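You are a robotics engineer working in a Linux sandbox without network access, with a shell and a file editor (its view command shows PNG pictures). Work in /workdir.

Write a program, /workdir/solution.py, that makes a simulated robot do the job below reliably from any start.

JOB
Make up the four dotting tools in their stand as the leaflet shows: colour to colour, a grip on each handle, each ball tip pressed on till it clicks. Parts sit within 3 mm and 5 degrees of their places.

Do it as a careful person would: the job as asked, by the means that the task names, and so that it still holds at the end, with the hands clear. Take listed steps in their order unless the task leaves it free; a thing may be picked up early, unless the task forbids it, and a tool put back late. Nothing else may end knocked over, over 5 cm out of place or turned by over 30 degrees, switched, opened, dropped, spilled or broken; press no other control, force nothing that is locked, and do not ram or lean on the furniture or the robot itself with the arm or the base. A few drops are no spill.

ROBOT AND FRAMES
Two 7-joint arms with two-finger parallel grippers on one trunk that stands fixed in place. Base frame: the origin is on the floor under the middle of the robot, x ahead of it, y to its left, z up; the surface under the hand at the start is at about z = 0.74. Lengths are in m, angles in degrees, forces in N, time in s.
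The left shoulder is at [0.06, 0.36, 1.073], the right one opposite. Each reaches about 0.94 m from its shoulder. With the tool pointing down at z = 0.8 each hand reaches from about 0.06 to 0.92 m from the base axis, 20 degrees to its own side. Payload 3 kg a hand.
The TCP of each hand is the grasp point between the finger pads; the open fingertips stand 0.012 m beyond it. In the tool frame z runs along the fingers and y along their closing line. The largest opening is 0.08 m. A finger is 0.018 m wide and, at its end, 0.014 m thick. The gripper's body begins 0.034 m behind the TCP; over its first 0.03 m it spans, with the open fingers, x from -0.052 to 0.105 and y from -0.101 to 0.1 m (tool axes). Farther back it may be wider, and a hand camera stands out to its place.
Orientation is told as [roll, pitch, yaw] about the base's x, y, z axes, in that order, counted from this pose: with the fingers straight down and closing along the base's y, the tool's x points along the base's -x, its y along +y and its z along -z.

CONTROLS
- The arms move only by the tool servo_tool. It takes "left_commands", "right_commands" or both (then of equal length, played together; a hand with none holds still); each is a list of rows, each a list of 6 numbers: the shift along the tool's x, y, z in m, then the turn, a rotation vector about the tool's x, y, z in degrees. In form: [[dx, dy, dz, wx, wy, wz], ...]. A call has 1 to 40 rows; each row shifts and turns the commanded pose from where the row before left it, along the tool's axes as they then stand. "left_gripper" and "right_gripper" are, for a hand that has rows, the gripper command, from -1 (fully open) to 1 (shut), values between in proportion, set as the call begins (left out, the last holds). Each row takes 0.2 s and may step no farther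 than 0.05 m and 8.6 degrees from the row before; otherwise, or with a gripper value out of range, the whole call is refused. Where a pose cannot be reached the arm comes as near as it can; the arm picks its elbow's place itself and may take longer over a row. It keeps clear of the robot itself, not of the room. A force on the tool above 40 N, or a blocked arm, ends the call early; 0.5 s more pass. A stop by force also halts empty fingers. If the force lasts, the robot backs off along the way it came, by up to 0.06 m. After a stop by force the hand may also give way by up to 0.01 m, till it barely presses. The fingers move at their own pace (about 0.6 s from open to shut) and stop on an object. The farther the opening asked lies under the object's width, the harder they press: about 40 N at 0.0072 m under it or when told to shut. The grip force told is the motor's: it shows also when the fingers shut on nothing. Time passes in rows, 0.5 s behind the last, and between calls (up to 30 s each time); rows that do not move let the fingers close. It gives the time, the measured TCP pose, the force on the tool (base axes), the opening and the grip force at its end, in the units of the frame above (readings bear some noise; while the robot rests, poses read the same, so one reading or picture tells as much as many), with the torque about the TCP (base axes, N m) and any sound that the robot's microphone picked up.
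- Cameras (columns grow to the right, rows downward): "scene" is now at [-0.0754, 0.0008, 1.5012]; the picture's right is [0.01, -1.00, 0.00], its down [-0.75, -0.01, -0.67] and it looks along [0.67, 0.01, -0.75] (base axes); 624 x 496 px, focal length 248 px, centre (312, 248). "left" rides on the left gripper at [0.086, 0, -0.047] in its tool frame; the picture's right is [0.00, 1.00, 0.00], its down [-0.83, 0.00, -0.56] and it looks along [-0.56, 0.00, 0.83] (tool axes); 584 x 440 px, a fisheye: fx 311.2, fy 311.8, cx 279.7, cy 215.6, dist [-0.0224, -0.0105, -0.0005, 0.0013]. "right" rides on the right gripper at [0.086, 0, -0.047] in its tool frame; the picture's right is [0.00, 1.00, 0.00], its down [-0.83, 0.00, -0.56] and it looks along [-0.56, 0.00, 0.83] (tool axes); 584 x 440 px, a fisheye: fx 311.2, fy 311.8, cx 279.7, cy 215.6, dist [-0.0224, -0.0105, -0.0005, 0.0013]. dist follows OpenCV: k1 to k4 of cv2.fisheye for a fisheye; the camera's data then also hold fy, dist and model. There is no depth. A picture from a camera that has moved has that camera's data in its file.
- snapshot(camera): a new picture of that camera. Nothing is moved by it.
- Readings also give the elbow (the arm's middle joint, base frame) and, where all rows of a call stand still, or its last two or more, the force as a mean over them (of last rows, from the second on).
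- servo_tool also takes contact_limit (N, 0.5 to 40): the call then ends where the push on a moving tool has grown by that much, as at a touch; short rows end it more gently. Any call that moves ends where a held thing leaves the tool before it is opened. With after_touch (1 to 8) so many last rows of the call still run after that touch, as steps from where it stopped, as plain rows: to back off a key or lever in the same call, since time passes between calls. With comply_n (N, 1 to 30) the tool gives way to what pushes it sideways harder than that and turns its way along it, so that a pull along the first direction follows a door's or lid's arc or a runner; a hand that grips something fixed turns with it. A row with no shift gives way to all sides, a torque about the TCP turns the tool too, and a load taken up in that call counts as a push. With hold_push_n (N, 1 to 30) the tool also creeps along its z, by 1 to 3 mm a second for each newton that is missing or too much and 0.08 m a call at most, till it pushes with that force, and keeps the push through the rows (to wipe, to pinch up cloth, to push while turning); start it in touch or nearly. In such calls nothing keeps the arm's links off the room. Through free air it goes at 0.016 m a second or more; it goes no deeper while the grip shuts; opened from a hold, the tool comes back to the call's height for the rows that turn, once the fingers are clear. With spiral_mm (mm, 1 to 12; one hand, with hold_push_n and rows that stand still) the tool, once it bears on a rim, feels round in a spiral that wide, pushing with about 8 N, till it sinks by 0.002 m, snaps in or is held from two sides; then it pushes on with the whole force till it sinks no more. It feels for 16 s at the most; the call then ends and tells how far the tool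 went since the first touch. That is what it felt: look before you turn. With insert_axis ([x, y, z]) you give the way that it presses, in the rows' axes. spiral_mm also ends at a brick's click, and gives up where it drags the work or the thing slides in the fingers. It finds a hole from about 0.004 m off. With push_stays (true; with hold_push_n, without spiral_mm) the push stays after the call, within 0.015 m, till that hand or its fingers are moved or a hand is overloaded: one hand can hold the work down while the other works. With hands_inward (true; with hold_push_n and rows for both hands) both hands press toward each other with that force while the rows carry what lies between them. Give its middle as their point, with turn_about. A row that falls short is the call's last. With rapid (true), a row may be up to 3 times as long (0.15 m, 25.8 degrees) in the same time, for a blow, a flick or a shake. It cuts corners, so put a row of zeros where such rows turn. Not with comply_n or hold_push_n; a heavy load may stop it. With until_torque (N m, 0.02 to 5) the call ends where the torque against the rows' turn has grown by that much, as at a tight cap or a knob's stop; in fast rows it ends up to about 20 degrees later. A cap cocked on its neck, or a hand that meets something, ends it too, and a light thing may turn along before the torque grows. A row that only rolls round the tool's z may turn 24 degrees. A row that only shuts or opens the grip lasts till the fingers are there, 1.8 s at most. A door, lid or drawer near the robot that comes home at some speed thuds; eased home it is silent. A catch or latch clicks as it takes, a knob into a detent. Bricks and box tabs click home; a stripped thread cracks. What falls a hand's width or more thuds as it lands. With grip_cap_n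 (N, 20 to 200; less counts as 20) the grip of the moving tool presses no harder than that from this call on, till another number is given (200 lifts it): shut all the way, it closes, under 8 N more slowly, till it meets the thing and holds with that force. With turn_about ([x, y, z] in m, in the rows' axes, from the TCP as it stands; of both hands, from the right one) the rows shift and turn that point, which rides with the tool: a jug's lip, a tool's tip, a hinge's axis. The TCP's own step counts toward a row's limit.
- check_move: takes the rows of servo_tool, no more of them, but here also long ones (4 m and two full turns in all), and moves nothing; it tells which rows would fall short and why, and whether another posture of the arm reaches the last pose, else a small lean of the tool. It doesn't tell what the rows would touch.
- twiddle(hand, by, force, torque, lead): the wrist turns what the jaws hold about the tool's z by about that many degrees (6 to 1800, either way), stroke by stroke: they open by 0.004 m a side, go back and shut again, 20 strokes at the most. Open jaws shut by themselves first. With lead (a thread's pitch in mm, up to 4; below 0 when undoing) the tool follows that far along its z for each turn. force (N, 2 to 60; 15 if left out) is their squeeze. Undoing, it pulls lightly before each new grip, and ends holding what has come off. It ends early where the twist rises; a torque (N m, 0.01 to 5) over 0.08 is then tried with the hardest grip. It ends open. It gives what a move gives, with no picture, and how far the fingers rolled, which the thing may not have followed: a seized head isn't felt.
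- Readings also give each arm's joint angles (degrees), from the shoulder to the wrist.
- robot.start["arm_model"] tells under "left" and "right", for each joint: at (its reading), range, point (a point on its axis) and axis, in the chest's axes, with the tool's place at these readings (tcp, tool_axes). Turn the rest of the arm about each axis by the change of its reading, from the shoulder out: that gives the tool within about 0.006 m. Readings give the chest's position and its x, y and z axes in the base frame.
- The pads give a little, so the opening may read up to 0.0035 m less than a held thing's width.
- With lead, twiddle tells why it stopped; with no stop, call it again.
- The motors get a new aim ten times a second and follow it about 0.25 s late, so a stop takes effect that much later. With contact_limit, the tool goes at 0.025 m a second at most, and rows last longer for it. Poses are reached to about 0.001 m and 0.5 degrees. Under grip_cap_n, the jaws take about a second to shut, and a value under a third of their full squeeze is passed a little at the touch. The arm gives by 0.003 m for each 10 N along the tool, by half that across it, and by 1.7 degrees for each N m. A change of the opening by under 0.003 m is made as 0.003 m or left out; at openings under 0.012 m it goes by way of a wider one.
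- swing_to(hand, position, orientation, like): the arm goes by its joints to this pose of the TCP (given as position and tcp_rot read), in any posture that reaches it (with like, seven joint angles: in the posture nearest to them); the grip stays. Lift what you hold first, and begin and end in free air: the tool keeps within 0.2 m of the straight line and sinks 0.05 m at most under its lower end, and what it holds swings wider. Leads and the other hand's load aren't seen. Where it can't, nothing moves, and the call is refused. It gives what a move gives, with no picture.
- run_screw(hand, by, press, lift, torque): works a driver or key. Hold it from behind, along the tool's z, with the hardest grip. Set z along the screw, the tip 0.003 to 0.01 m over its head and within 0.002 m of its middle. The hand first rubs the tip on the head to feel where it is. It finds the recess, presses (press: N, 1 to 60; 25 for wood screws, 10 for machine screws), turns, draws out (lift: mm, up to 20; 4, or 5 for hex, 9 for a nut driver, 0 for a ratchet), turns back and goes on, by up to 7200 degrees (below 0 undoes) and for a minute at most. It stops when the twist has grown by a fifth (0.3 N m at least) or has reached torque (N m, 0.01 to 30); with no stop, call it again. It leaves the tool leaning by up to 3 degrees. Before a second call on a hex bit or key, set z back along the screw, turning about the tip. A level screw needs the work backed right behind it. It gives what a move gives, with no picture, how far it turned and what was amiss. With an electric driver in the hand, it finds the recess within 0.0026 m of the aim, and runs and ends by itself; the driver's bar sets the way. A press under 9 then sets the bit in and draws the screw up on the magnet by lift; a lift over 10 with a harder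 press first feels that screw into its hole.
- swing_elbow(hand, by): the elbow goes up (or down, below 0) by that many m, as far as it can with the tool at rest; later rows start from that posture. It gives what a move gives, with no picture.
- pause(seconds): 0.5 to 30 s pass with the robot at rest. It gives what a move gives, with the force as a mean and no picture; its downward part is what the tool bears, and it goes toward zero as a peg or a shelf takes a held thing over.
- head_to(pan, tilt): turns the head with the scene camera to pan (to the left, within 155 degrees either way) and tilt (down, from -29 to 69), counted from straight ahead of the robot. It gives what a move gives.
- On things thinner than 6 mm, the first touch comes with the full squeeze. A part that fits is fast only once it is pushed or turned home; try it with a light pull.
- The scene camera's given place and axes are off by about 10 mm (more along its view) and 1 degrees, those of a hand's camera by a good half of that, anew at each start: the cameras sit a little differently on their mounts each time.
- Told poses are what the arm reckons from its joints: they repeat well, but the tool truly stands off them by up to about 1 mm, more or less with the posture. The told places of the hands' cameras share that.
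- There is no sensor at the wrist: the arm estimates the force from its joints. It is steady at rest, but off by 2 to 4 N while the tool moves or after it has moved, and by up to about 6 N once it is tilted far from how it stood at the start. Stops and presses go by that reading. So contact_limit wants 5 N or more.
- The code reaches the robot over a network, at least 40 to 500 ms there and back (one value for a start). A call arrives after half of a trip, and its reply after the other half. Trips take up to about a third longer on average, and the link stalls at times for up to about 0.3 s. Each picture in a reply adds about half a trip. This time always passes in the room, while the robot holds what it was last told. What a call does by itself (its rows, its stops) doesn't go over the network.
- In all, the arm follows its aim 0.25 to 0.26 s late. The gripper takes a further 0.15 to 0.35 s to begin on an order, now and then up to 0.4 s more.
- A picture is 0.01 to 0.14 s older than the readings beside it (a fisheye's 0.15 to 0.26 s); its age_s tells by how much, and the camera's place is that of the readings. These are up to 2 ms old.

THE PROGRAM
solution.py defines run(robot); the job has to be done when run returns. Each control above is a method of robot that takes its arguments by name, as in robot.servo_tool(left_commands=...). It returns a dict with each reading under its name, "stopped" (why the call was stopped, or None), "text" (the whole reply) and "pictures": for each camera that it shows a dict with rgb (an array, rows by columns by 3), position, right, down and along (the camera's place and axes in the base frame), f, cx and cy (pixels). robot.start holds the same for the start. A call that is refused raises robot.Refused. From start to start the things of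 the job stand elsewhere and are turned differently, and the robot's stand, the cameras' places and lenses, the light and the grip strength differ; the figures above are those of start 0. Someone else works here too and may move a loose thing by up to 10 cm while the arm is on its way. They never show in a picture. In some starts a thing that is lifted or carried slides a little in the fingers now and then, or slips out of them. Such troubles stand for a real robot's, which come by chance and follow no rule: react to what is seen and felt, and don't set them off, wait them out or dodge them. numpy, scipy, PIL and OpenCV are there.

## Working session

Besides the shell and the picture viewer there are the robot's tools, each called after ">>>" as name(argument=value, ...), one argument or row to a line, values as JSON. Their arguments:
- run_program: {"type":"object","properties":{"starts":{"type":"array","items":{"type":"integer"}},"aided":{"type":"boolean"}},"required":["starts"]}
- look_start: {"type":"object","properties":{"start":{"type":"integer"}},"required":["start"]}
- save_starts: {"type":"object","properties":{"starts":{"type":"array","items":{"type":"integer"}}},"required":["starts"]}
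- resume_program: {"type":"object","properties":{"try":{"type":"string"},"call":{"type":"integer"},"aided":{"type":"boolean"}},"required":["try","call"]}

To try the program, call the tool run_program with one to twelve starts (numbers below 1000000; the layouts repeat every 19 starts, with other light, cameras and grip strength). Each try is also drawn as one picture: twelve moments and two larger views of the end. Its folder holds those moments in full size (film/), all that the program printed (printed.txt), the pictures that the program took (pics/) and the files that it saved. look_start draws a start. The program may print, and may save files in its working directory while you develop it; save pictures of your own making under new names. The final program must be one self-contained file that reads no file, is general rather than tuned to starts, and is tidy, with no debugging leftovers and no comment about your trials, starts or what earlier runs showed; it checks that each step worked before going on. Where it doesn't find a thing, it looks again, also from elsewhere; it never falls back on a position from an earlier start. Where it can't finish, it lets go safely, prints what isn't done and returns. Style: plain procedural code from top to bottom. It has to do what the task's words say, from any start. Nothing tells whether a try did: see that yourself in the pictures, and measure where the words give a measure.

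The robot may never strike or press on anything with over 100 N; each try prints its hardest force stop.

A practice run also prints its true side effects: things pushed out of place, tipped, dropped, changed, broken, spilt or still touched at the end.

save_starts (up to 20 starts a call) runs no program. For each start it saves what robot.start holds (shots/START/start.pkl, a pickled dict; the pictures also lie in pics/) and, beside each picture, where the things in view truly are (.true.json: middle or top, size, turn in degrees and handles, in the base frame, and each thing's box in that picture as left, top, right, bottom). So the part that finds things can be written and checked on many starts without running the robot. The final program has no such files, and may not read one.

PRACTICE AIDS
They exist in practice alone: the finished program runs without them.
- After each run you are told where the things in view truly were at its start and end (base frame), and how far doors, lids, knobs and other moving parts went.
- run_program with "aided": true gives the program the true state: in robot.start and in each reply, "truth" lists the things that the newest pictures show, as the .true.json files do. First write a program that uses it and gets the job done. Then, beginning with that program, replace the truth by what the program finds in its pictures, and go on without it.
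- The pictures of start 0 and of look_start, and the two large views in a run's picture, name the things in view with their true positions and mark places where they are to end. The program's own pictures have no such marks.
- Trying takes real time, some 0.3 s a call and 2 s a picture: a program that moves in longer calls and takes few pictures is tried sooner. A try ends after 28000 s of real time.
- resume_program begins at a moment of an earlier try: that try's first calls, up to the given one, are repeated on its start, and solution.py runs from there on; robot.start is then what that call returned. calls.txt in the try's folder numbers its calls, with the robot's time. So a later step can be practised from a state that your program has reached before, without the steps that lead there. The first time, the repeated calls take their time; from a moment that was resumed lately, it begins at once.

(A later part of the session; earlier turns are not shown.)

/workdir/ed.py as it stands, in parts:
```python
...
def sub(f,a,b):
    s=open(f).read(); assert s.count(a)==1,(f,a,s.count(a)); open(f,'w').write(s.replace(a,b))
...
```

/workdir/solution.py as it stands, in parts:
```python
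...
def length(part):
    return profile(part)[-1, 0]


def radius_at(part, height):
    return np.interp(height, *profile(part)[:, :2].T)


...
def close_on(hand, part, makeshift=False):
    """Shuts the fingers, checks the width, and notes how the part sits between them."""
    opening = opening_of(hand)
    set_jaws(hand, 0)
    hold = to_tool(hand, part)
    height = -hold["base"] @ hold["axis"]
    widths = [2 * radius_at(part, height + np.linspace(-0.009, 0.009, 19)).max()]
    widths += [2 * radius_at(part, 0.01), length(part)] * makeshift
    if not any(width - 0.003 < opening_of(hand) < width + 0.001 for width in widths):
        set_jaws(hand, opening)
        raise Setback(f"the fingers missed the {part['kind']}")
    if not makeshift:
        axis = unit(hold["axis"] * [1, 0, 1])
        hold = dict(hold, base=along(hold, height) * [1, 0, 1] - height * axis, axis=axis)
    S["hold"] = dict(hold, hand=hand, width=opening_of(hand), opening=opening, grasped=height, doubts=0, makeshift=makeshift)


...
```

```bash
cd /workdir; cat src/a_head.py; cat exp_slip.py; cat dev.py; cat build.sh; cat ed.py
```

```text
"""Makes up four dotting tools in their stand: handles first, then grips, then ball tips.

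Everything is found with the hands' cameras, which are first calibrated on the dots painted on the stand.
"""
import itertools

import cv2
import numpy as np
from scipy.optimize import least_squares
from scipy.spatial.transform import Rotation

UP = np.array([0.0, 0.0, 1.0])
TABLE = 0.74
SIDE = {"left": 1, "right": -1}
OTHER = {"left": "right", "right": "left"}
KINDS = ["handle", "grip", "tip"]
COLOURS = ["red", "yellow", "green", "blue"]
PURITY = {"red": (0.3, 0.55), "yellow": (0.35, 0.55), "green": (0.12, 0.3), "blue": (0.2, 0.4), "grey": (-0.36, -0.22)}

# The stand: four holes in a row, each in a painted flower of dots (count, ring radius, first angle, dot radius).
STAND_TOP = 0.778
HOLE_PITCH = 0.06
FLOWER = [(12, 0.0115, 0, 0.0024), (12, 0.0185, 15, 0.0038)]

# The parts' turned outlines in mm: height, radius, and the surface up to the next row (1 is paint).
HANDLE = [(0, 0, 1), (0, 5.1, 1), (1.4, 6.5, 1), (61.8, 6.5, 1), (62.1, 6.2, 1), (62.1, 4.6, 0), (91.1, 4.6, 0),
          (92.4, 3.6, 0), (92.4, 3.1, 2), (100.3, 2.9, 2), (101, 2.2, 2), (101, 0, 2)]
GRIP = [(0, 0, 2), (0, 4.9, 0), (0, 8.8, 0), (28.8, 8.8, 0), (28.8, 4.9, 2), (28.8, 0, 2)]
TIP = [(0, 0, 2), (0, 3.5, 1), (0, 7.1, 1), (16.6, 7.1, 1), (16.6, 6.2, 0), (23, 2.0, 0), (33.7, 1.0, 0)]
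TIP_STEM = 33.8
RIB_PITCH = 0.004
BALL_RADIUS = {"red": 1.5, "yellow": 2.5, "green": 4, "blue": 6}

# Over the stand's top: where a part's lower end sits, and where it meets its hole or pin.
SEAT = {"handle": -0.028, "grip": 0.034, "tip": 0.064}
ENTRY = {"handle": 0.0, "grip": 0.073, "tip": 0.073}
# Where the TCP goes: on a standing part, over its lower end; on a lying one, along from that end and over its axis.
GRASP_HEIGHT = {"handle": 0.08, "grip": 0.021, "tip": 0.015}
LYING_GRASP = {"handle": (0.032, 0.0035), "grip": (0.001, 0.005), "tip": (-0.003, 0.0065)}
# The share of a part's outline that shows in a clear view of it, and in a poor one.
CLEAR = {"handle": 0.42, "grip": 0.48, "tip": 0.33}
CLEAR_LYING = 0.42
FAINT = {"handle": 0.25, "grip": 0.3, "tip": 0.22}
EDGE_NOISE = 1.5

# The arm's links, and boxes round the hand in the tool's frame.
UPPER_ARM, FOREARM, WRIST_OFFSET, WRIST_BACK = 0.3266, 0.3928, 0.088, 0.207
HAND_BOXES = np.array([((-0.02, -0.103, -0.1), (0.02, 0.103, -0.034)),
                       ((-0.053, -0.017, -0.087), (-0.02, 0.017, -0.046)),
                       ((0.02, -0.022, -0.075), (0.105, 0.022, -0.034)),
                       ((-0.05, -0.05, -0.25), (0.05, 0.05, -0.1))])
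HAND_CORNERS = np.array([corner for box in HAND_BOXES for corner in itertools.product(*box.T)])

# The window on the right: how near the hand may come to its sill and its frame, and the elbow to either.
SILL_Y, SILL_TOP, WINDOW_Y, ELBOW_Y = -0.495, 0.86, -0.54, -0.44

OPEN = 0.03
FINGER_TO_FINGER = 0.023
WORK_AREA = 0.44
CRUISE = 0.93
PARKED = np.array([0.52, 0.39, 1.0])
PARKED_JOINTS = [0, -6, 0, 138, 0, 48, 0]
TILTS = [0, 10, 20, 30, 40]
RELAY_COST = 8
LOOKOUTS = np.array([(x, y) for x in (0.54, 0.74) for y in (-0.34, -0.12, 0.12, 0.38)])

S = {}


class Setback(Exception):
    """A step did not work."""


def unit(v):
    return v / (np.linalg.norm(v, axis=-1, keepdims=True) + 1e-12)


def turn(rotation_vector):
    return cv2.Rodrigues(np.asarray(rotation_vector, float))[0]


def heading(degrees):
    return np.array([np.cos(np.radians(degrees)), np.sin(np.radians(degrees)), 0.0])


def bearing(v):
    return np.degrees(np.arctan2(v[1], v[0]))


def apart(a, b):
    """The distance between two places, seen from above."""
    return np.linalg.norm(a[:2] - b[:2])


# ---- experiment: let parts go once on their way, then carry on
_take = take
def take(part, grasp, views):
    _take(part, grasp, views); hand = grasp['hand']
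    key = S['job']; done = S.setdefault('dropped', set())
    rng = S.setdefault('rng', np.random.default_rng(int(S['stand'][3] * 1000) % 100000))
    if key in done or rng.random() > DROP[key[0]]: return
    done.add(key)
    p, a = S['aim'][hand]; goal = hole(S['stand'], key[1])
    u = rng.uniform(-0.5, 0.65)
    def at(u):
        if u < 0: return np.r_[p[:2], 0.93 + u / 0.5 * (0.93 - p[2])]
        return np.r_[p[:2] + u * (goal[:2] - p[:2]), 0.93]
    a2 = a + [rng.uniform(-15, 15), rng.uniform(0, 25), 0]
    if u > 0: move(hand, [(at(0), a)])
    move(hand, [(at(u), a2)])
    note('DROPPING', key, r_(at(u)))
    move(hand, [(at(u + 0.15), a2)] * 5, OPEN)
    move(hand, [S['aim'][hand]] * 4, 0.0)
    raise Setback('dropped on purpose')
def fit_on(kind, colour, _f=fit_on):
    S['job'] = kind, colour
    return _f(kind, colour)
DROP = dict(handle=0.25, grip=0.75, tip=0.75)


# ---- development logging
import pickle, sys, traceback, builtins
LOG, OUT = [], []
def note(*a):
    OUT.append('%6.1f ' % S['reply']['t'] + ' '.join(map(str, a)))
def print(*a):
    builtins.print('%.0f' % S['reply']['t'], *[str(x)[:170] for x in a]); note('PRINT', *a)
def r_(v, k=1000, n=1): return np.round(np.asarray(v, float) * k, n).tolist()
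def chain(k=2): return '<'.join(f.name for f in traceback.extract_stack()[:-k][::-1][:4] if f.name not in ('<lambda>', '<listcomp>', '<genexpr>'))
class Spy:
    def __init__(s, r): s.r = r; s.start = r.start; s.Refused = r.Refused
    def __getattr__(s, name):
        def call(**k):
            r = getattr(s.r, name)(**k)
            if name == 'snapshot':
                LOG.append(dict(tag=chain(3), hand=k['camera'], pic=r['pictures'][k['camera']], truth=r.get('truth'), t=S['reply']['t'],
                                mount=S['mount'].get(k['camera']), hold=S['hold'], stand=S['stand'], fitted={c: list(v) for c, v in S['fitted'].items()},
                                pose={h: (S['reply'][h + '_position'], S['reply'][h + '_tcp_rot'], S['reply'][h + '_grip_width']) for h in SIDE}))
                note('PIC', len(LOG) - 1, k['camera'], LOG[-1]['tag'])
                if r.get('truth') and S['hold']:
                    p = to_room(S['hold']['hand'], S['hold']); c = [t for t in r['truth'] if p['kind'] in t['name'] and 'tray' not in t['name']]
                    if c:
                        t = min(c, key=lambda t: np.linalg.norm(t['centre'] - middle(p))); note('TRUTH held err', r_(middle(p) - t['centre']), 'tilt', t['tilt'])
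            else:
                ex = [l[:150] for l in r['text'].split('\n') if l and not l.startswith(('t:', 'left_', 'right_', 'chest', 'head', 'stops so far'))]
                h = 'left' if 'left_commands' in k or k.get('hand') == 'left' else 'right'
                if h == 'right': ex += ['ELBOW %.3f' % r['right_elbow'][1]] * (r['right_elbow'][1] < -0.41)
                if name == 'check_move': note('check', ex)
                else: OUT.append('%6.1f   %s %s %s %s j%s F%s w%s %s %s' % (r['t'], name[:5], h[0], r_(r[h + '_position']), r[h + '_tcp_rot'], r_(r[h + '_joint angles'], 1, 0), r[h + '_contact_force'], r_(r[h + '_grip_width']), chain(), ex or ''))
            return r
        return call
def _wrap(name, show):
    f = globals()[name]
    def g(*a, **k):
        r = f(*a, **k)
        note(name.upper(), show(r, *a, **k)); return r
    globals()[name] = g
def _p(p): return '%s %s base%s axis%s m=%.2f s=%.1f' % (p['kind'], p['colour'], r_(p['base']), r_(p['axis'], 57.3), p.get('match', -1), p.get('stray', -1))
def _fp(r, views, guess, *a, **k): return chain() + ' n%d ' % len(views) + _p(r) + ' d' + str(r_(r['base'] - guess['base']))
_fit_part = fit_part
def fit_part(views, guess, *a, **k):
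    r = _fit_part(views, guess, *a, **k)
    if not any(f.name in ('spot', 'check_hold', 'close_in') for f in traceback.extract_stack()): note('FIT', _fp(r, views, guess))
    return r
_wrap('spot', lambda r, v, kind, c, *a: '%s %s ' % (kind, c) + str([(r_(middle(p), 1000, 0), round(p['match'], 2), is_upright(p)) for p in r[:6]]).replace('np.float64', '').replace('np.', ''))
_wrap('solve_mount', lambda r, *a: '%s %s stand %s misfit %.2f' % (r_(r[0][:3]), r_(r[0][3:], 57.3, 2), np.round(r[1], 4), r[2]))
_wrap('fit_stand', lambda r, *a: r and '%s %.2f n=%d' % (r_(r[0][:3]), r[0][3], len(r[1])))
_wrap('choose_grasp', lambda r, *a: (round(float(r[0]), 1), {k: v if k != 'yaw' else round(float(v)) for k, v in r[2].items()}, _p(r[1])))
_wrap('check_hold', lambda r, *a: _p(S['hold']) + ' slid %.1f' % (1000 * (-S['hold']['base'] @ S['hold']['axis'] - S['hold']['grasped'])))
_wrap('close_in', lambda r, *a: _p(r[0]))
_wrap('height_over_seat', lambda r, *a: r_(r))
_wrap('shows_seated', lambda r, *a: r)
_fit_on = fit_on
def fit_on(kind, colour):
    note('=====', kind, colour); return _fit_on(kind, colour)
_run = run
def run(robot):
    try: _run(Spy(robot))
    finally:
        pickle.dump(LOG, open('log.pkl', 'wb')); open('out.txt', 'w').write('\n'.join(OUT))
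#!/bin/bash
cd /workdir; cat src/*.py > solution.py
if [ "$1" != final ]; then cat dev.py >> solution.py; fi
python3 -m pyflakes solution.py 2>/dev/null; python3 -c "import solution" && echo built
import re
def sub(f,a,b):
    s=open(f).read(); assert s.count(a)==1,(f,a,s.count(a)); open(f,'w').write(s.replace(a,b))
def subfn(f,name,new):
    s=open(f).read(); m=re.search(r'^def %s\(.*?(?=^\n\n(def |# ---)|\Z)'%name,s,re.S|re.M); assert m,name
    new=new.strip('\n')
    open(f,'w').write(s[:m.start()]+(new+'\n'+s[m.end():] if new else s[m.end()+2:]))
A,B,C,D,E_,F,G=['src/'+n+'.py' for n in ('a_head','b_camera','c_stand','d_outline','e_spot','f_motion','g_job')]
```

```bash
cd /workdir; cat src/b_camera.py src/c_stand.py
```

```text
# ---------------------------------------------------------------- cameras

def make_view(picture, mount):
    """A hand camera's picture, with the camera's place corrected for how it really sits on its mount."""
    u, _, v = np.linalg.svd(np.column_stack([picture["right"], picture["down"], picture["along"]]))
    view = dict(picture, told=(np.array(picture["position"], float), u @ v))
    view["rgb"] = cv2.GaussianBlur(picture["rgb"].astype(np.float32), (0, 0), 0.6)
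    return remounted(view, mount)


def remounted(view, mount):
    position, frame = view["told"]
    return dict(view, position=position + frame @ mount[:3], frame=frame @ turn(mount[3:]))


def project(view, points):
    q = (points - view["position"]) @ view["frame"]
    r = np.hypot(q[..., 0], q[..., 1]) + 1e-12
    angle = np.minimum(np.arctan2(r, q[..., 2]), 1.5)
    k, square = view["dist"], angle * angle
    scale = angle * (1 + square * (k[0] + square * (k[1] + square * (k[2] + square * k[3])))) / r
    return np.stack([view["cx"] + view["f"] * scale * q[..., 0], view["cy"] + view["fy"] * scale * q[..., 1]], -1)


def in_picture(view, pixels, margin=3):
    height, width = view["rgb"].shape[:2]
    u, v = pixels[..., 0], pixels[..., 1]
    inside_lens = np.hypot(u - view["cx"], v - view["cy"]) < view["f"] - margin
    return (u > margin) & (u < width - 1 - margin) & (v > margin) & (v < height - 1 - margin) & inside_lens


def sample(image, pixels):
    """The image's values at an array of pixel places of any shape."""
    flat = pixels.reshape(-1, 2).astype(np.float32)
    padded = np.pad(flat, ((0, 1024 - len(flat) % 1024), (0, 0))).reshape(-1, 1024, 2)
    values = cv2.remap(image, padded, None, cv2.INTER_LINEAR).reshape((-1,) + image.shape[2:])
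    return values[:len(flat)].reshape(pixels.shape[:-1] + image.shape[2:])


def plane_grid(centre, half, cell):
    """Points of a level square round centre; the first index runs along x, the second along y."""
    steps = np.arange(-round(half / cell), round(half / cell) + 1) * cell
    return centre + np.stack(np.meshgrid(steps, steps, [0.0], indexing="ij"), -1)[:, :, 0]


def purity(rgb, colour):
    """How far the colour's own channels stand out above the others, as a share of the brightness."""
    r, g, b = rgb[..., 0], rgb[..., 1], rgb[..., 2]
    if colour == "red":
        lead = r - np.maximum(g, b)
    elif colour == "yellow":
        lead = np.minimum(r, g) - b
    elif colour == "green":
        lead = g - np.maximum(r, b)
    elif colour == "blue":
        lead = b - np.maximum(r, g)
    else:
        lead = rgb.min(-1) - rgb.max(-1)
    return lead / (np.maximum(np.maximum(r, g), b) + 12)


def likeness(rgb, colour):
    """From 0 to 1: how much these pixels look like that paint."""
    low, high = PURITY[colour]
    return np.clip((purity(rgb, colour) - low) / (high - low), 0, 1)


# ---------------------------------------------------------------- the stand
# Its pose is (x, y, z, yaw): the middle of the row of holes, and the direction from red to blue.

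def on_stand(stand, points):
    return stand[:3] + points @ turn(UP * np.radians(stand[3])).T


def hole(stand, colour):
    return on_stand(stand, np.array([(COLOURS.index(colour) - 1.5) * HOLE_PITCH, 0, 0]))


def over_stand(point, margin):
    x, y, _ = (point - S["stand"][:3]) @ turn(UP * np.radians(S["stand"][3]))
    return abs(x) < 0.125 + margin and abs(y + 0.006) < 0.04 + margin


def flower_dots():
    """Every painted dot: its place on the stand, its radius and the number of its colour."""
    dots = [(np.array([(i - 1.5) * HOLE_PITCH, 0, 0]) + ring * heading(first + k * 360 / count), size, i)
            for i in range(4) for count, ring, first, size in FLOWER for k in range(count)]
    return [np.array(column) for column in zip(*dots)]


def stand_guess(view, around, half):
    """The best match for the row of four flowers near a place."""
    cell = 0.002
    grid = plane_grid(np.r_[around[:2], STAND_TOP], half, cell)
    top = sample(view["rgb"], project(view, grid))
    distance = np.linalg.norm(plane_grid(np.zeros(3), 0.032, cell), axis=-1)
    ring, rest = (distance > 0.009) & (distance < 0.022), (distance > 0.025) & (distance < 0.032)
    kernel = (ring / ring.sum() - rest / rest.sum()).astype(np.float32)
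    maps = [cv2.filter2D(likeness(top, colour), -1, kernel) for colour in COLOURS]
    roots = [np.sqrt(np.maximum(cv2.dilate(m, np.ones((5, 5))), 0)) for m in maps]
    best = (-1, 0, 0)
    for yaw in range(0, 360, 3):
        total = 0
        for i, root in enumerate(roots):
            dx, dy = np.round(heading(yaw)[:2] * (i - 1.5) * HOLE_PITCH / cell)
            total = total + cv2.warpAffine(root, np.array([[1, 0, -dy], [0, 1, -dx]]), root.shape, flags=cv2.INTER_NEAREST)
        best = max(best, (total.max(), yaw, total.argmax()))
    stand = np.r_[grid.reshape(-1, 3)[best[2]], best[1]]
    pixels, seen = [], []
    for colour, strength in zip(COLOURS, maps):
        near = np.where(np.linalg.norm(grid - hole(stand, colour), axis=-1) < 0.014, strength, 0)
        weight = np.maximum(near - 0.8 * near.max(), 0)[..., None]
        if near.max() > 0.15:
            pixels.append(project(view, (grid * weight).sum((0, 1)) / weight.sum()))
            seen.append([(COLOURS.index(colour) - 1.5) * HOLE_PITCH, 0, 0])
    if len(seen) < 2:
        return None
    return stand_through(view, stand, np.array(seen), np.array(pixels), 2.0)


def stand_through(view, stand, points, pixels, noise):
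    """The stand's pose that puts these of its points on these pixels."""
    def misfit(x):
        return np.r_[(project(view, on_stand(x, points)) - pixels).ravel() / noise, (x[2] - STAND_TOP) / 0.01]
    return least_squares(misfit, stand, loss="cauchy", x_scale=[1e-3, 1e-3, 1e-3, 1]).x


def measure_dots(view, stand):
    """The dots that show near where this pose puts them: their places on the stand, and their pixels."""
    places, sizes, numbers = flower_dots()
    patch = plane_grid(np.zeros(3), 1.2, 0.15).reshape(-1, 3)
    spread = np.linalg.norm(patch, axis=1)
    window = np.clip((1.2 - spread) / 0.15, 0, 1)
    bright = view["rgb"].max(2)
    found = places.copy()
    for _ in range(10):
        values = sample(bright, project(view, on_stand(stand, found[:, None] + sizes[:, None, None] * patch)))
        weight = np.maximum(values - 0.55 * np.percentile(values, 90, axis=1, keepdims=True), 0) * window + 1e-6
        found = found + 1.5 * sizes[:, None] * (weight @ patch) / weight.sum(1, keepdims=True)
    pixels = project(view, on_stand(stand, found))
    core, rim = values[:, spread < 0.6].mean(1), values[:, (spread > 1.05) & (spread < 1.25)].mean(1)
    paint = sample(view["rgb"], pixels)
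    painted = np.choose(numbers, [likeness(paint, colour) for colour in COLOURS]) > 0.3
    good = in_picture(view, pixels, 8) & painted & (rim < 0.85 * core) & (np.linalg.norm(found - places, axis=1) < 0.003)
    return places[good], pixels[good]


def fit_stand(view, stand):
    """Refines a pose on the dots. Gives it with the dots that agree, or None if too few do."""
    for noise in (1.0, 0.5, 0.3):
        points, pixels = measure_dots(view, stand)
        if len(points) < 16:
            return None
        stand = stand_through(view, stand, points, pixels, noise)
    agree = np.linalg.norm(project(view, on_stand(stand, points)) - pixels, axis=1) < 1.5
    if agree.sum() < max(16, 0.6 * len(points)) or np.ptp(points[agree, 0]) < 0.06 or abs(stand[2] - STAND_TOP) > 0.02:
        return None
    return stand, points[agree], pixels[agree]


def find_stand(view, around, half):
    guess = stand_guess(view, around, half)
    return None if guess is None else fit_stand(view, guess)


def solve_mount(sightings, stand):
    """How a camera sits on its hand, from several views of the stand. Gives the mount, the stand and the misfit."""
    def misfit(x):
        level = turn(np.r_[x[10:], 0])
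        rows = [project(remounted(view, x[:6]), x[6:9] + (on_stand(x[6:10], points) - x[6:9]) @ level) - pixels
                for view, points, pixels in sightings]
        return np.r_[np.concatenate(rows).ravel() / 0.3, x[:3] / 0.005, x[3:6] / 0.015, (x[8] - STAND_TOP) / 0.0002, x[10:] / 0.001]
    fit = least_squares(misfit, np.r_[np.zeros(6), stand, 0, 0], x_scale=[1e-3] * 9 + [0.3, 1e-3, 1e-3])
    return fit.x[:6], fit.x[6:10], 0.3 * np.median(np.abs(fit.fun))
```

```bash
cd /workdir; cat src/d_outline.py src/e_spot.py
```

```text
# ---------------------------------------------------------------- the parts' shapes, and fitting them to pictures
# A part is a dict: kind, colour, base (the middle of its lower end) and axis (toward its upper end).

def profile(part):
    """The part's turned outline: rows of height, radius and whether the stretch up to the next row is painted."""
    if part["kind"] == "handle":
        rows = HANDLE
    elif part["kind"] == "grip":
        rows = GRIP
    else:
        radius = BALL_RADIUS[part["colour"]]
        rows = TIP + [(TIP_STEM + radius * (1 + np.sin(a)), radius * np.cos(a), 0) for a in np.radians(np.arange(-45, 91, 22.5))]
    return np.array(rows, float) * [0.001, 0.001, 1]


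def length(part):
    return profile(part)[-1, 0]


def radius_at(part, height):
    return np.interp(height, *profile(part)[:, :2].T)


def along(part, height):
    return part["base"] + height * part["axis"]


def across(axis, toward):
    """A frame whose z is the axis and whose x points as nearly as it can the given way."""
    x = unit(toward - axis * (toward @ axis))
    return np.column_stack([x, np.cross(axis, x), axis])


def outline(part, view):
    """Points on the part's edges as this view shows them, with the edges' directions and whether paint ends there."""
    shape = profile(part)
    frame = across(part["axis"], view["position"] - part["base"] + 1e-6)
    eye = (view["position"] - part["base"]) @ frame
    steps = np.diff(shape[:, :2], axis=0)
    normals = unit(np.column_stack([steps[:, 0], -steps[:, 1]]))
    points, tangents, painted = [], [], []

    def facing(i, angle):
        return normals[i, 0] * (eye[0] * np.cos(angle) - shape[i, 1]) + normals[i, 1] * (eye[2] - shape[i, 0]) > 0

    for i, (height, radius, paint) in enumerate(shape[:-1]):
        if i > 0:
            angle = np.linspace(-np.pi, np.pi, max(8, int(radius / 0.0002)), endpoint=False)
            below, above = facing(i - 1, angle), facing(i, angle)
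            angle = angle[(below != above) | (below & above & (shape[i - 1, 2] != paint))]
            points.append(np.column_stack([radius * np.cos(angle), radius * np.sin(angle), np.full(len(angle), height)]))
            tangents.append(np.column_stack([-np.sin(angle), np.cos(angle), np.zeros(len(angle))]))
            painted.append(np.full(len(angle), 1 in (paint, shape[i - 1, 2])))
        count = int(np.linalg.norm(steps[i]) / 0.0016)
        if count and normals[i, 0] > 0.1:
            cosine = (radius - normals[i, 1] * (eye[2] - height) / normals[i, 0]) / max(eye[0], 1e-6)
            for angle in np.arccos(cosine) * np.array([-1, 1]) if abs(cosine) < 1 else []:
                lift = np.array([[0, 0, 1], [np.cos(angle), np.sin(angle), 0]])
                points.append((shape[i, :2] + (np.arange(count)[:, None] + 0.5) / count * steps[i]) @ lift)
                tangents.append(np.tile(unit(steps[i] @ lift), (count, 1)))
                painted.append(np.full(count, paint == 1))
    points, tangents, painted = (np.concatenate(column) for column in (points, tangents, painted))
    ray = points[:, None] + unit(eye - points)[:, None] * np.geomspace(0.0004, 0.08, 30)[:, None]
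    inside = np.hypot(ray[..., 0], ray[..., 1]) < np.interp(ray[..., 2], shape[:, 0], shape[:, 1], 0, 0) - 0.0001
    points, tangents = part["base"] + points @ frame.T, tangents @ frame.T
    shown = ~inside.any(1) & ~hidden(view, points) & in_picture(view, project(view, points))
    if part.get("sunk"):
        shown &= (points - part["base"]) @ part["axis"] > part["sunk"]
    return points[shown], tangents[shown], painted[shown]


def hidden(view, points):
    """Which points lie behind a finger."""
    blocked = np.zeros(len(points), bool)
    for position, frame, opening in view["hands"]:
        start, way = (view["position"] - position) @ frame, (points - view["position"]) @ frame + 1e-9
        inner = opening / 2 - 0.001
        for side in (-1, 1):
            for low, high in (((-0.01, inner, -0.009), (0.01, inner + 0.016, 0.013)), ((-0.012, inner + 0.005, -0.04), (0.012, inner + 0.03, -0.005))):
                cuts = np.sort([(np.multiply(corner, (1, side, 1)) - start) / way for corner in (low, high)], axis=0)
                enter, leave = cuts[0].max(1), cuts[1].min(1)
                blocked |= (enter < leave) & (enter < 1) & (leave > 0)
    return blocked


def edges_near(part, view, reach):
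    """For each point of the outline, the likeliest edge within reach pixels: points, normals, pixels and strengths."""
    points, tangents, painted = outline(part, view)
    pixels = project(view, points)
    run = unit(project(view, points + 1e-4 * tangents) - pixels)
    normals = run[:, ::-1] * [1, -1]
    offsets = np.arange(-reach - 3, reach + 3.01, 0.5)
    line = pixels[:, None] + normals[:, None] * offsets[:, None]
    values = sum(sample(view["rgb"], line + run[:, None] * k) for k in (-1, 0, 1)) / 3
    contrast = np.linalg.norm(values[:, 7:-3] - values[:, 3:-7], axis=2) / (15 + np.linalg.norm(values, axis=2).mean(1, keepdims=True))
    if painted.any():
        paint = likeness(values, part["colour"])
        contrast = contrast * np.where(painted[:, None], 0.15 + np.abs(paint[:, 10:] - paint[:, :-10]), 1)
    offsets = offsets[5:-5]
    peak = (contrast[:, 1:-1] >= contrast[:, :-2]) & (contrast[:, 1:-1] >= contrast[:, 2:])
    best = 1 + np.argmax(peak * np.sqrt(contrast[:, 1:-1]) * np.exp(-(offsets[1:-1] / reach) ** 2), axis=1)
    rows = np.arange(len(points))
    before, top, after = (contrast[rows, best + k] for k in (-1, 0, 1))
    shift = offsets[best] + np.clip(0.25 * (after - before) / (2 * top - before - after + 1e-6), -0.25, 0.25)
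    strength = peak[rows, best - 1] * top ** 2 / (top ** 2 + 0.08 ** 2)
    return points, normals, pixels + normals * shift[:, None], strength, shift


def fit_part(views, guess, sideways, spread, pivot=0.0, starts=((0, 0, 0, 0, 0),)):
    """Moves a guessed part till its outline lies on the pictures' edges.

    spread tells how far off the guess may be: sideways, across that, along the axis (m, at the height pivot),
    and in its lean sideways and across that (radians). The result's "match" is the share of its outline that shows.
    """
    frame, spread = across(guess["axis"], sideways), np.array(spread, float)

    def posed(x):
        shift = x * spread
        axis = unit(frame @ np.r_[shift[3:], 1])
        return dict(guess, base=along(guess, pivot) + frame @ shift[:3] - pivot * axis, axis=axis)

    fits = []
    for start in starts:
        x = np.array(start, float)
        for reach in (7, 5, 4, 3, 2, 2):
            part, slopes, gaps, strengths = posed(x), [], [], []
            for view in views:
                points, normals, _, strength, shift = edges_near(part, view, reach)
                arm = points - along(part, pivot)
                moves = [np.tile(frame[:, k], (len(points), 1)) for k in range(3)] + [np.cross(frame[:, 1], arm), np.cross(arm, frame[:, 0])]
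                slopes.append(np.column_stack([((project(view, points + 1e-5 * m) - project(view, points)) * normals).sum(1) / 1e-5 for m in moves]))
                gaps.append(shift)
                strengths.append(strength)
            slopes, gaps, strengths = np.concatenate(slopes) * spread, np.concatenate(gaps), np.concatenate(strengths)
            step = np.zeros(5)
            for scale in (reach, reach / 2, reach / 4):
                weight = strengths / (1 + ((gaps - slopes @ step) / scale) ** 2) ** 2 / EDGE_NOISE ** 2
                step = np.linalg.solve(slopes.T @ (weight[:, None] * slopes) + np.eye(5), slopes.T @ (weight * gaps) - x)
            x = x + step
        match = (strengths * np.exp(-(gaps - slopes @ step) ** 2)).sum() / max(len(gaps), 20)
        fits.append(dict(posed(x), match=match, support=(match - 0.25) * len(gaps), stray=np.linalg.norm(x)))
    return max(fits, key=lambda fit: fit["match"] - 0.003 * fit["stray"] ** 2)


def fit_still(view, part):
    """Tells how well one view shows a part just where it is thought to be."""
    spread = [0.0004, 0.0004, 0.0004, 0.004, 0.004]
    return fit_part([view], part, view["frame"][:, 0], spread, length(part) / 2)["match"]



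# ---------------------------------------------------------------- spotting loose parts

def upright(kind, colour, place, floor):
    return dict(kind=kind, colour=colour, base=np.r_[place[:2], floor], axis=UP)


def lying(kind, colour, place, height, yaw):
    """A part on its side, with this height of its own at that place."""
    return dict(kind=kind, colour=colour, base=place - height * heading(yaw), axis=heading(yaw))


def is_upright(part):
    return part["axis"][2] > 0.7


def middle(part):
    return along(part, length(part) / 2)


def end_for_end(part):
    return dict(part, base=along(part, length(part)), axis=-part["axis"])


def tip_guesses(colour, collar):
    """The ways that a tip may stand or lie with its collar there."""
    return [upright("tip", colour, collar, collar[2] - 0.007)] + [lying("tip", colour, collar, 0.008, yaw) for yaw in range(0, 360, 30)]


def paint_guesses(view, kind, colour, around, half):
    """Guesses from patches of that colour which have about the size of a handle's body or a tip's collar."""
    grid = plane_grid(np.r_[around[:2], TABLE + 0.013], half, 0.001)
    pixels = project(view, grid)
    patches = (likeness(sample(view["rgb"], pixels), colour) > 0.4) & in_picture(view, pixels)
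    patches = cv2.morphologyEx(patches.astype(np.uint8), cv2.MORPH_CLOSE, np.ones((3, 3)))
    count, labels, stats, _ = cv2.connectedComponentsWithStats(patches)
    smallest, largest, longest = (300, 2200, 0.09) if kind == "handle" else (35, 600, 0.04)
    guesses = []
    for label in 1 + np.flatnonzero(stats[1:, cv2.CC_STAT_AREA] > smallest):
        points = grid[labels == label]
        centre = points.mean(0)
        sizes, directions = np.linalg.eigh(np.cov(points[:, :2].T))
        extent = np.sqrt(12 * sizes[1])
        if len(points) > largest or extent > longest:
            continue
        if kind == "handle":
            foot = centre + (extent / 2 - 0.009) * heading(bearing(view["position"] - centre))
            guesses.append(upright(kind, colour, foot, TABLE))
            guesses += [lying(kind, colour, centre + UP * 0.002, 0.031, bearing(directions[:, 1]) + flip) for flip in (0, 180)]
        else:
            guesses += [guess for guess in tip_guesses(colour, centre - UP * 0.002) if is_upright(guess) or len(points) > 130]
    return guesses


def peaks(strength, least, most):
    """The places of a map's highest peaks."""
    places = np.argwhere((strength == cv2.dilate(strength, np.ones((11, 11)))) & (strength > least))
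    return sorted(map(tuple, places), key=lambda place: -strength[place])[:most]


def ring_guesses(view, around, half):
    """Guesses from grey rings with a dark middle, as the top of a standing grip is."""
    grid = plane_grid(np.r_[around[:2], TABLE + 0.033], half, 0.001)
    pixels = project(view, grid)
    top = sample(view["rgb"], pixels)
    grey, tone = np.log(top.min(2) + 8), np.log(top.max(2) + 8)
    ring = [cv2.warpAffine(grey, np.c_[np.eye(2), 6.8 * heading(a)[:2]], grey.shape) for a in range(0, 360, 30)]
    strength = (np.sort(ring, axis=0)[1] - cv2.GaussianBlur(tone, (0, 0), 1.8)) * in_picture(view, pixels, 12)
    return [upright("grip", "grey", grid[place], TABLE + 0.004) for place in peaks(strength, 0.12, 16)]


def ribbing(view, grid, yaws):
    """For each yaw, a map of how clearly the ribs of a grip that lies that way show."""
    pixels = project(view, grid)
    tone = np.log(sample(view["rgb"], pixels).mean(2) + 8)
    fine = np.clip((tone - cv2.GaussianBlur(tone, (0, 0), 1.5)) / 0.03, -1, 1) * in_picture(view, pixels)
    phases = [np.float32(2 * np.pi / RIB_PITCH * (grid @ heading(yaw))) for yaw in yaws]
    return np.array([np.hypot(*(cv2.GaussianBlur(fine * wave(phase), (0, 0), 5) for wave in (np.cos, np.sin))) for phase in phases])


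def rib_guesses(view, around, half):
    grid, yaws = plane_grid(np.r_[around[:2], TABLE + 0.018], half, 0.001), range(-84, 91, 12)
    maps = ribbing(view, grid, yaws)
    return [lying("grip", "grey", grid[place] - UP * 0.006, 0.0144, yaws[maps.argmax(0)[place]]) for place in peaks(maps.max(0), 0.24, 5)]


def fit_loose(views, guess, slack):
    """Fits a part that stands or lies by itself, from a guess that may be off by slack."""
    if is_upright(guess):
        sideways, spread = heading(0), [slack, slack, 0.003, 0.006, 0.006]
        nudges = [(0, 0, 0, 0, 0), (1, 0, 0, 0, 0), (-1, 0, 0, 0, 0), (0, 1, 0, 0, 0), (0, -1, 0, 0, 0)]
    else:
        sideways, spread = np.cross(UP, guess["axis"]), [slack, 0.005, slack, 2 * slack / length(guess), slack / length(guess)]
        nudges = [(0, 0, 0, 0, 0), (0, 0, 1, 0, 0), (0, 0, -1, 0, 0), (0, -1.5, 0, 0, 0)]
    return fit_part(views, guess, sideways, spread, length(guess) / 3, nudges)


def paint_share(view, part):
    """How much of a handle's body, a grip or a tip's collar has its colour in this view."""
    top, radius = profile(part)[3, :2]
    frame = across(part["axis"], view["position"] - part["base"])
    heights = np.linspace(part.get("sunk", 0) + 0.003, top - 0.002, 8)
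    points = [radius * heading(angle) + UP * height for angle in range(-40, 41, 20) for height in heights]
    return likeness(sample(view["rgb"], project(view, part["base"] + np.array(points) @ frame.T)), part["colour"]).mean()


def shows(view, part):
    """Whether this view shows a loose part just there: its outline, its colour and a lying grip's ribs."""
    if part["kind"] == "grip" and not is_upright(part):
        if ribbing(view, plane_grid(middle(part) + UP * 0.007, 0.015, 0.001), [bearing(part["axis"])]).max() < 0.15:
            return False
    return fit_still(view, part) > FAINT[part["kind"]] and paint_share(view, part) > 0.3


def spot(views, kind, colour, around, half):
    """The loose parts of this sort near a place that all the views agree on."""
    glimpses = []
    for view in views:
        if kind == "grip":
            guesses = ring_guesses(view, around, half) + rib_guesses(view, around, half)
        else:
            guesses = paint_guesses(view, kind, colour, around, half)
        glimpses += [fit_loose([view], guess, 0.003) for guess in guesses if not over_stand(middle(guess), 0)]
    fits = [fit_loose(views, glimpse, 0.003) for glimpse in distinct(glimpses, 0.005) if glimpse["match"] > FAINT[kind]]
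    parts = [part for part in fits if not over_stand(middle(part), 0.005) and all(shows(view, part) for view in views)]
    return distinct(parts, 0.015 if kind == "grip" else 0.05)


def distinct(parts, spacing):
    """The best supported of any parts that lie nearer together than spacing."""
    kept = []
    for part in sorted(parts, key=lambda part: -part["support"]):
        if all(apart(middle(part), middle(other)) > spacing for other in kept):
            kept.append(part)
    return kept
```

```bash
cd /workdir; python3 - <<'E'
from ed import *
sub(G,"""    widths += [2 * radius_at(part, 0.01), length(part)] * makeshift
""","""    if makeshift:
        widths += [2 * radius_at(part, 0.01), length(part)]
""")
E
./build.sh; cat exp_slip.py >> solution.py; python3 -c "import solution"
```

```text
built
```

>>> run_program(
  starts=[1],
  aided=true,
)

```text
start 1: the program ran to its end; ended at 1401 s after 866 calls; force stops 0; side effects: none; picture: runs/017_start1/film.png
truly, at the start (base frame, m): tool stand middle [0.735, 0.035, 0.759], turned -31.0 degrees; red tool handle middle [0.67, 0.369, 0.758], turned 80.0 degrees; grey finger grip middle [0.598, -0.21, 0.76], turned -100.0 degrees; yellow tool handle middle [0.644, 0.221, 0.758], turned 80.0 degrees; grey finger grip middle [0.589, -0.259, 0.76], turned -100.0 degrees; green tool handle middle [0.653, 0.271, 0.758], turned 80.0 degrees; grey finger grip middle [0.581, -0.309, 0.76], turned -100.0 degrees; blue tool handle middle [0.662, 0.32, 0.758], turned 80.0 degrees; grey finger grip middle [0.573, -0.358, 0.76], turned -100.0 degrees; red ball tip middle [0.65, -0.321, 0.763], turned 80.0 degrees; yellow ball tip middle [0.658, -0.271, 0.764], turned 80.0 degrees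; green ball tip middle [0.667, -0.222, 0.766], turned 80.0 degrees; blue ball tip middle [0.642, -0.37, 0.768], turned 80.0 degrees; tip tray middle [0.62, -0.29, 0.745], turned -100.0 degrees; handle tray middle [0.662, 0.294, 0.749], turned -100.0 degrees
truly, at the end (base frame, m): tool stand middle [0.735, 0.035, 0.759], turned -31.0 degrees; red tool handle middle [0.661, 0.087, 0.8], turned 27.0 degrees; grey finger grip middle [0.764, 0.025, 0.827], turned 74.0 degrees; yellow tool handle middle [0.712, 0.056, 0.8], turned 20.0 degrees; grey finger grip middle [0.815, -0.006, 0.827], turned 50.0 degrees; green tool handle middle [0.764, 0.025, 0.8], turned -175.0 degrees; grey finger grip middle [0.712, 0.056, 0.827], turned 41.0 degrees; blue tool handle middle [0.815, -0.006, 0.8], turned -173.0 degrees; grey finger grip middle [0.661, 0.087, 0.827], turned 95.0 degrees; red ball tip middle [0.661, 0.087, 0.861], turned 109.0 degrees; yellow ball tip middle [0.712, 0.056, 0.861], turned 6.0 degrees; green ball tip middle [0.763, 0.024, 0.863], turned 120.0 degrees; blue ball tip middle [0.815, -0.006, 0.865], turned -93.0 degrees; yellow fabric paint middle [0.61, 0.5, 0.779], turned -60.0 degrees; tip tray middle [0.62, -0.29, 0.745], turned -100.0 degrees; pink fabric paint middle [0.61, 0.565, 0.779], turned -75.0 degrees
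420 green grip: dropped on purpose
505 yellow grip: dropped on purpose
669 red grip: dropped on purpose
771 blue tip: dropped on purpose
980 green tip: dropped on purpose
1151 yellow tip: dropped on purpose
1306 red tip: dropped on purpose
1401 All four tools are made up.
```

```bash
cd /workdir; grep -nE "=====|CHOOSE|DROPPING|PRINT|ELBOW|set_down|hand_over" runs/017_start1/out.txt | grep -vE "servo|FIT|PIC" | cut -c1-220 | head -70
```

```text
38:  43.2 ===== handle blue
54:  53.1 CHOOSE_GRASP (4.3, {'hand': 'left', 'yaw': -10, 'share': None}, 'handle blue base[612.4, 327.9, 758.3] axis[56.5, -9.7, -0.3] m=0.59 s=1.5')
119: 112.8 ===== handle green
135: 125.5 CHOOSE_GRASP (3.8, {'hand': 'left', 'yaw': -11, 'share': None}, 'handle green base[604.1, 279.3, 757.4] axis[56.3, -10.5, -0.2] m=0.62 s=0.6')
176: 166.4   swing l [520.5, 389.8, 999.6] [-0.2, -0.1, 0.0] j[-2.0, -9.0, -2.0, 141.0, -0.0, 48.0, -4.0] F[-0.9, -0.4, 0.0] w34.6 swing_back<park<hand_over<bring 
204: 203.8 ===== handle yellow
220: 216.3 CHOOSE_GRASP (0.5, {'hand': 'left', 'yaw': -10, 'share': None}, 'handle yellow base[595.6, 229.7, 757.0] axis[56.4, -9.8, 0.7] m=0.72 s=0.7')
262: 255.8   swing l [519.9, 389.7, 999.8] [-0.3, -0.1, -0.1] j[-2.0, -9.0, -2.0, 141.0, -0.0, 49.0, -4.0] F[-0.5, -0.6, -0.1] w34.6 swing_back<park<hand_over<bring 
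285: 271.1 ===== handle red
301: 281.3 CHOOSE_GRASP (0.1, {'hand': 'left', 'yaw': -10, 'share': None}, 'handle red base[621.4, 377.8, 757.8] axis[56.5, -9.7, -0.7] m=0.68 s=1.5')
345: 324.6   swing l [520.6, 390.2, 999.9] [0.2, -0.1, 0.1] j[-2.0, -9.0, -2.0, 141.0, -0.0, 49.0, -3.0] F[-0.5, -0.1, 0.0] w34.6 swing_back<park<hand_over<bring 
367: 338.7 ===== grip blue
383: 346.5 CHOOSE_GRASP (2.7, {'hand': 'right', 'tilt': 20, 'yaw': 42, 'share': None}, 'grip grey base[590.6, -259.6, 744.2] axis[-0.0, -0.0, 57.3] m=0.69 s=0.3')
426: 385.2 ===== grip green
442: 395.2 CHOOSE_GRASP (2.0, {'hand': 'right', 'tilt': 10, 'yaw': -54, 'share': None}, 'grip grey base[582.2, -308.8, 744.7] axis[0.0, -0.0, 57.3] m=0.78 s=0.3')
462: 416.7 DROPPING ('grip', 'green') [653.8, -176.7, 930.0]
465: 420.5 PRINT green grip: dropped on purpose
485: 435.9 CHOOSE_GRASP (1.8, {'hand': 'right', 'tilt': 10, 'yaw': 18, 'share': None}, 'grip grey base[599.2, -210.8, 743.5] axis[0.1, 0.0, 57.3] m=0.81 s=0.1')
524: 469.8 ===== grip yellow
540: 479.9 CHOOSE_GRASP (0.5, {'hand': 'right', 'tilt': 0, 'yaw': 0, 'share': None}, 'grip grey base[573.8, -358.5, 743.6] axis[0.0, 0.1, 57.3] m=0.82 s=0.3')
561: 501.2 DROPPING ('grip', 'yellow') [664.0, -89.0, 930.0]
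564: 505.1 PRINT yellow grip: dropped on purpose
584: 520.9 CHOOSE_GRASP (10.2, {'hand': 'right', 'yaw': 76, 'share': 0.5}, 'grip grey base[584.4, 21.2, 746.2] axis[55.6, -13.7, -1.8] m=0.51 s=1.5')
629: 562.6 CHOOSE_GRASP (0.1, {'hand': 'right', 'yaw': 0, 'share': None}, 'grip grey base[685.8, -78.2, 750.4] axis[57.2, 0.5, -2.6] m=0.54 s=0.2')
692: 615.9 ===== grip red
725: 643.9 CHOOSE_GRASP (0.0, {'hand': 'left', 'tilt': 0, 'yaw': -36, 'share': None}, 'grip grey base[560.4, -9.1, 741.5] axis[0.0, -0.1, 57.3] m=0.61 s=1.1')
745: 665.5 DROPPING ('grip', 'red') [560.0, -8.7, 818.8]
748: 669.3 PRINT red grip: dropped on purpose
769: 686.8 CHOOSE_GRASP (0.1, {'hand': 'right', 'yaw': 26, 'share': None}, 'grip grey base[516.8, -28.6, 749.6] axis[51.5, 25.0, -2.6] m=0.57 s=0.3')
831: 738.7 ===== tip blue
848: 749.8 CHOOSE_GRASP (2.6, {'hand': 'right', 'tilt': 20, 'yaw': -48, 'share': None}, 'tip blue base[643.2, -370.0, 744.2] axis[0.0, -0.0, 57.3] m=0.42 s=0.5')
866: 767.0 DROPPING ('tip', 'blue') [643.0, -370.3, 897.5]
869: 770.7 PRINT blue tip: dropped on purpose
888: 784.4 CHOOSE_GRASP (10.2, {'hand': 'right', 'yaw': -9, 'share': 0.35}, 'tip blue base[555.2, -305.4, 750.9] axis[-9.3, -56.5, 2.4] m=0.72 s=0.4')
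932: 828.7 CHOOSE_GRASP (8.1, {'hand': 'right', 'yaw': 0, 'share': None}, 'tip blue base[675.9, -83.1, 748.8] axis[57.3, -0.3, -1.3] m=0.63 s=0.3')
1008: 906.4 CHOOSE_GRASP (2.5, {'hand': 'right', 'tilt': 20, 'yaw': 24, 'share': None}, 'tip blue base[657.3, -82.1, 743.7] axis[0.0, -0.1, 57.3] m=0.45 s=1.4')
1053: 946.3 ===== tip green
1069: 957.9 CHOOSE_GRASP (1.7, {'hand': 'right', 'tilt': 10, 'yaw': 24, 'share': None}, 'tip green base[668.0, -221.6, 746.4] axis[0.0, 0.0, 57.3] m=0.40 s=0.1')
1087: 976.5 DROPPING ('tip', 'green') [707.2, -122.3, 930.0]
1090: 980.5 PRINT green tip: dropped on purpose
1110: 998.0 CHOOSE_GRASP (10.6, {'hand': 'right', 'yaw': 42, 'share': 0.7}, 'tip green base[658.4, 2.9, 746.7] axis[38.0, -42.8, 0.8] m=0.71 s=1.1')
1157:1042.0 CHOOSE_GRASP (0.9, {'hand': 'right', 'yaw': -1, 'share': None}, 'tip green base[679.4, -79.5, 748.5] axis[57.3, -1.3, -1.7] m=0.68 s=0.5')
1228:1104.7 ===== tip yellow
1254:1126.4 CHOOSE_GRASP (0.6, {'hand': 'right', 'tilt': 0, 'yaw': 24, 'share': None}, 'tip yellow base[659.2, -270.7, 747.2] axis[0.0, 0.0, 57.3] m=0.51 s=0.2')
1273:1146.8 DROPPING ('tip', 'yellow') [659.7, -270.8, 924.7]
1276:1150.7 PRINT yellow tip: dropped on purpose
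1295:1164.5 CHOOSE_GRASP (9.7, {'hand': 'right', 'yaw': 54, 'share': 0.35}, 'tip yellow base[654.1, -248.6, 751.6] axis[-33.5, -46.2, 5.1] m=0.69 s=1.0')
1340:1211.0 CHOOSE_GRASP (0.4, {'hand': 'right', 'yaw': 0, 'share': None}, 'tip yellow base[682.1, -79.5, 746.1] axis[57.3, 0.5, -0.5] m=0.57 s=0.8')
1410:1273.0 ===== tip red
1427:1285.2 CHOOSE_GRASP (0.0, {'hand': 'right', 'tilt': 0, 'yaw': 6, 'share': None}, 'tip red base[651.2, -320.1, 746.2] axis[-0.0, -0.0, 57.3] m=0.37 s=0.3')
1445:1302.6 DROPPING ('tip', 'red') [655.9, -151.9, 930.0]
1448:1306.4 PRINT red tip: dropped on purpose
1467:1321.3 CHOOSE_GRASP (0.1, {'hand': 'right', 'yaw': 13, 'share': None}, 'tip red base[563.4, -101.9, 747.5] axis[55.9, 12.6, -2.3] m=0.66 s=0.8')
1541:1400.8 PRINT All four tools are made up.
```

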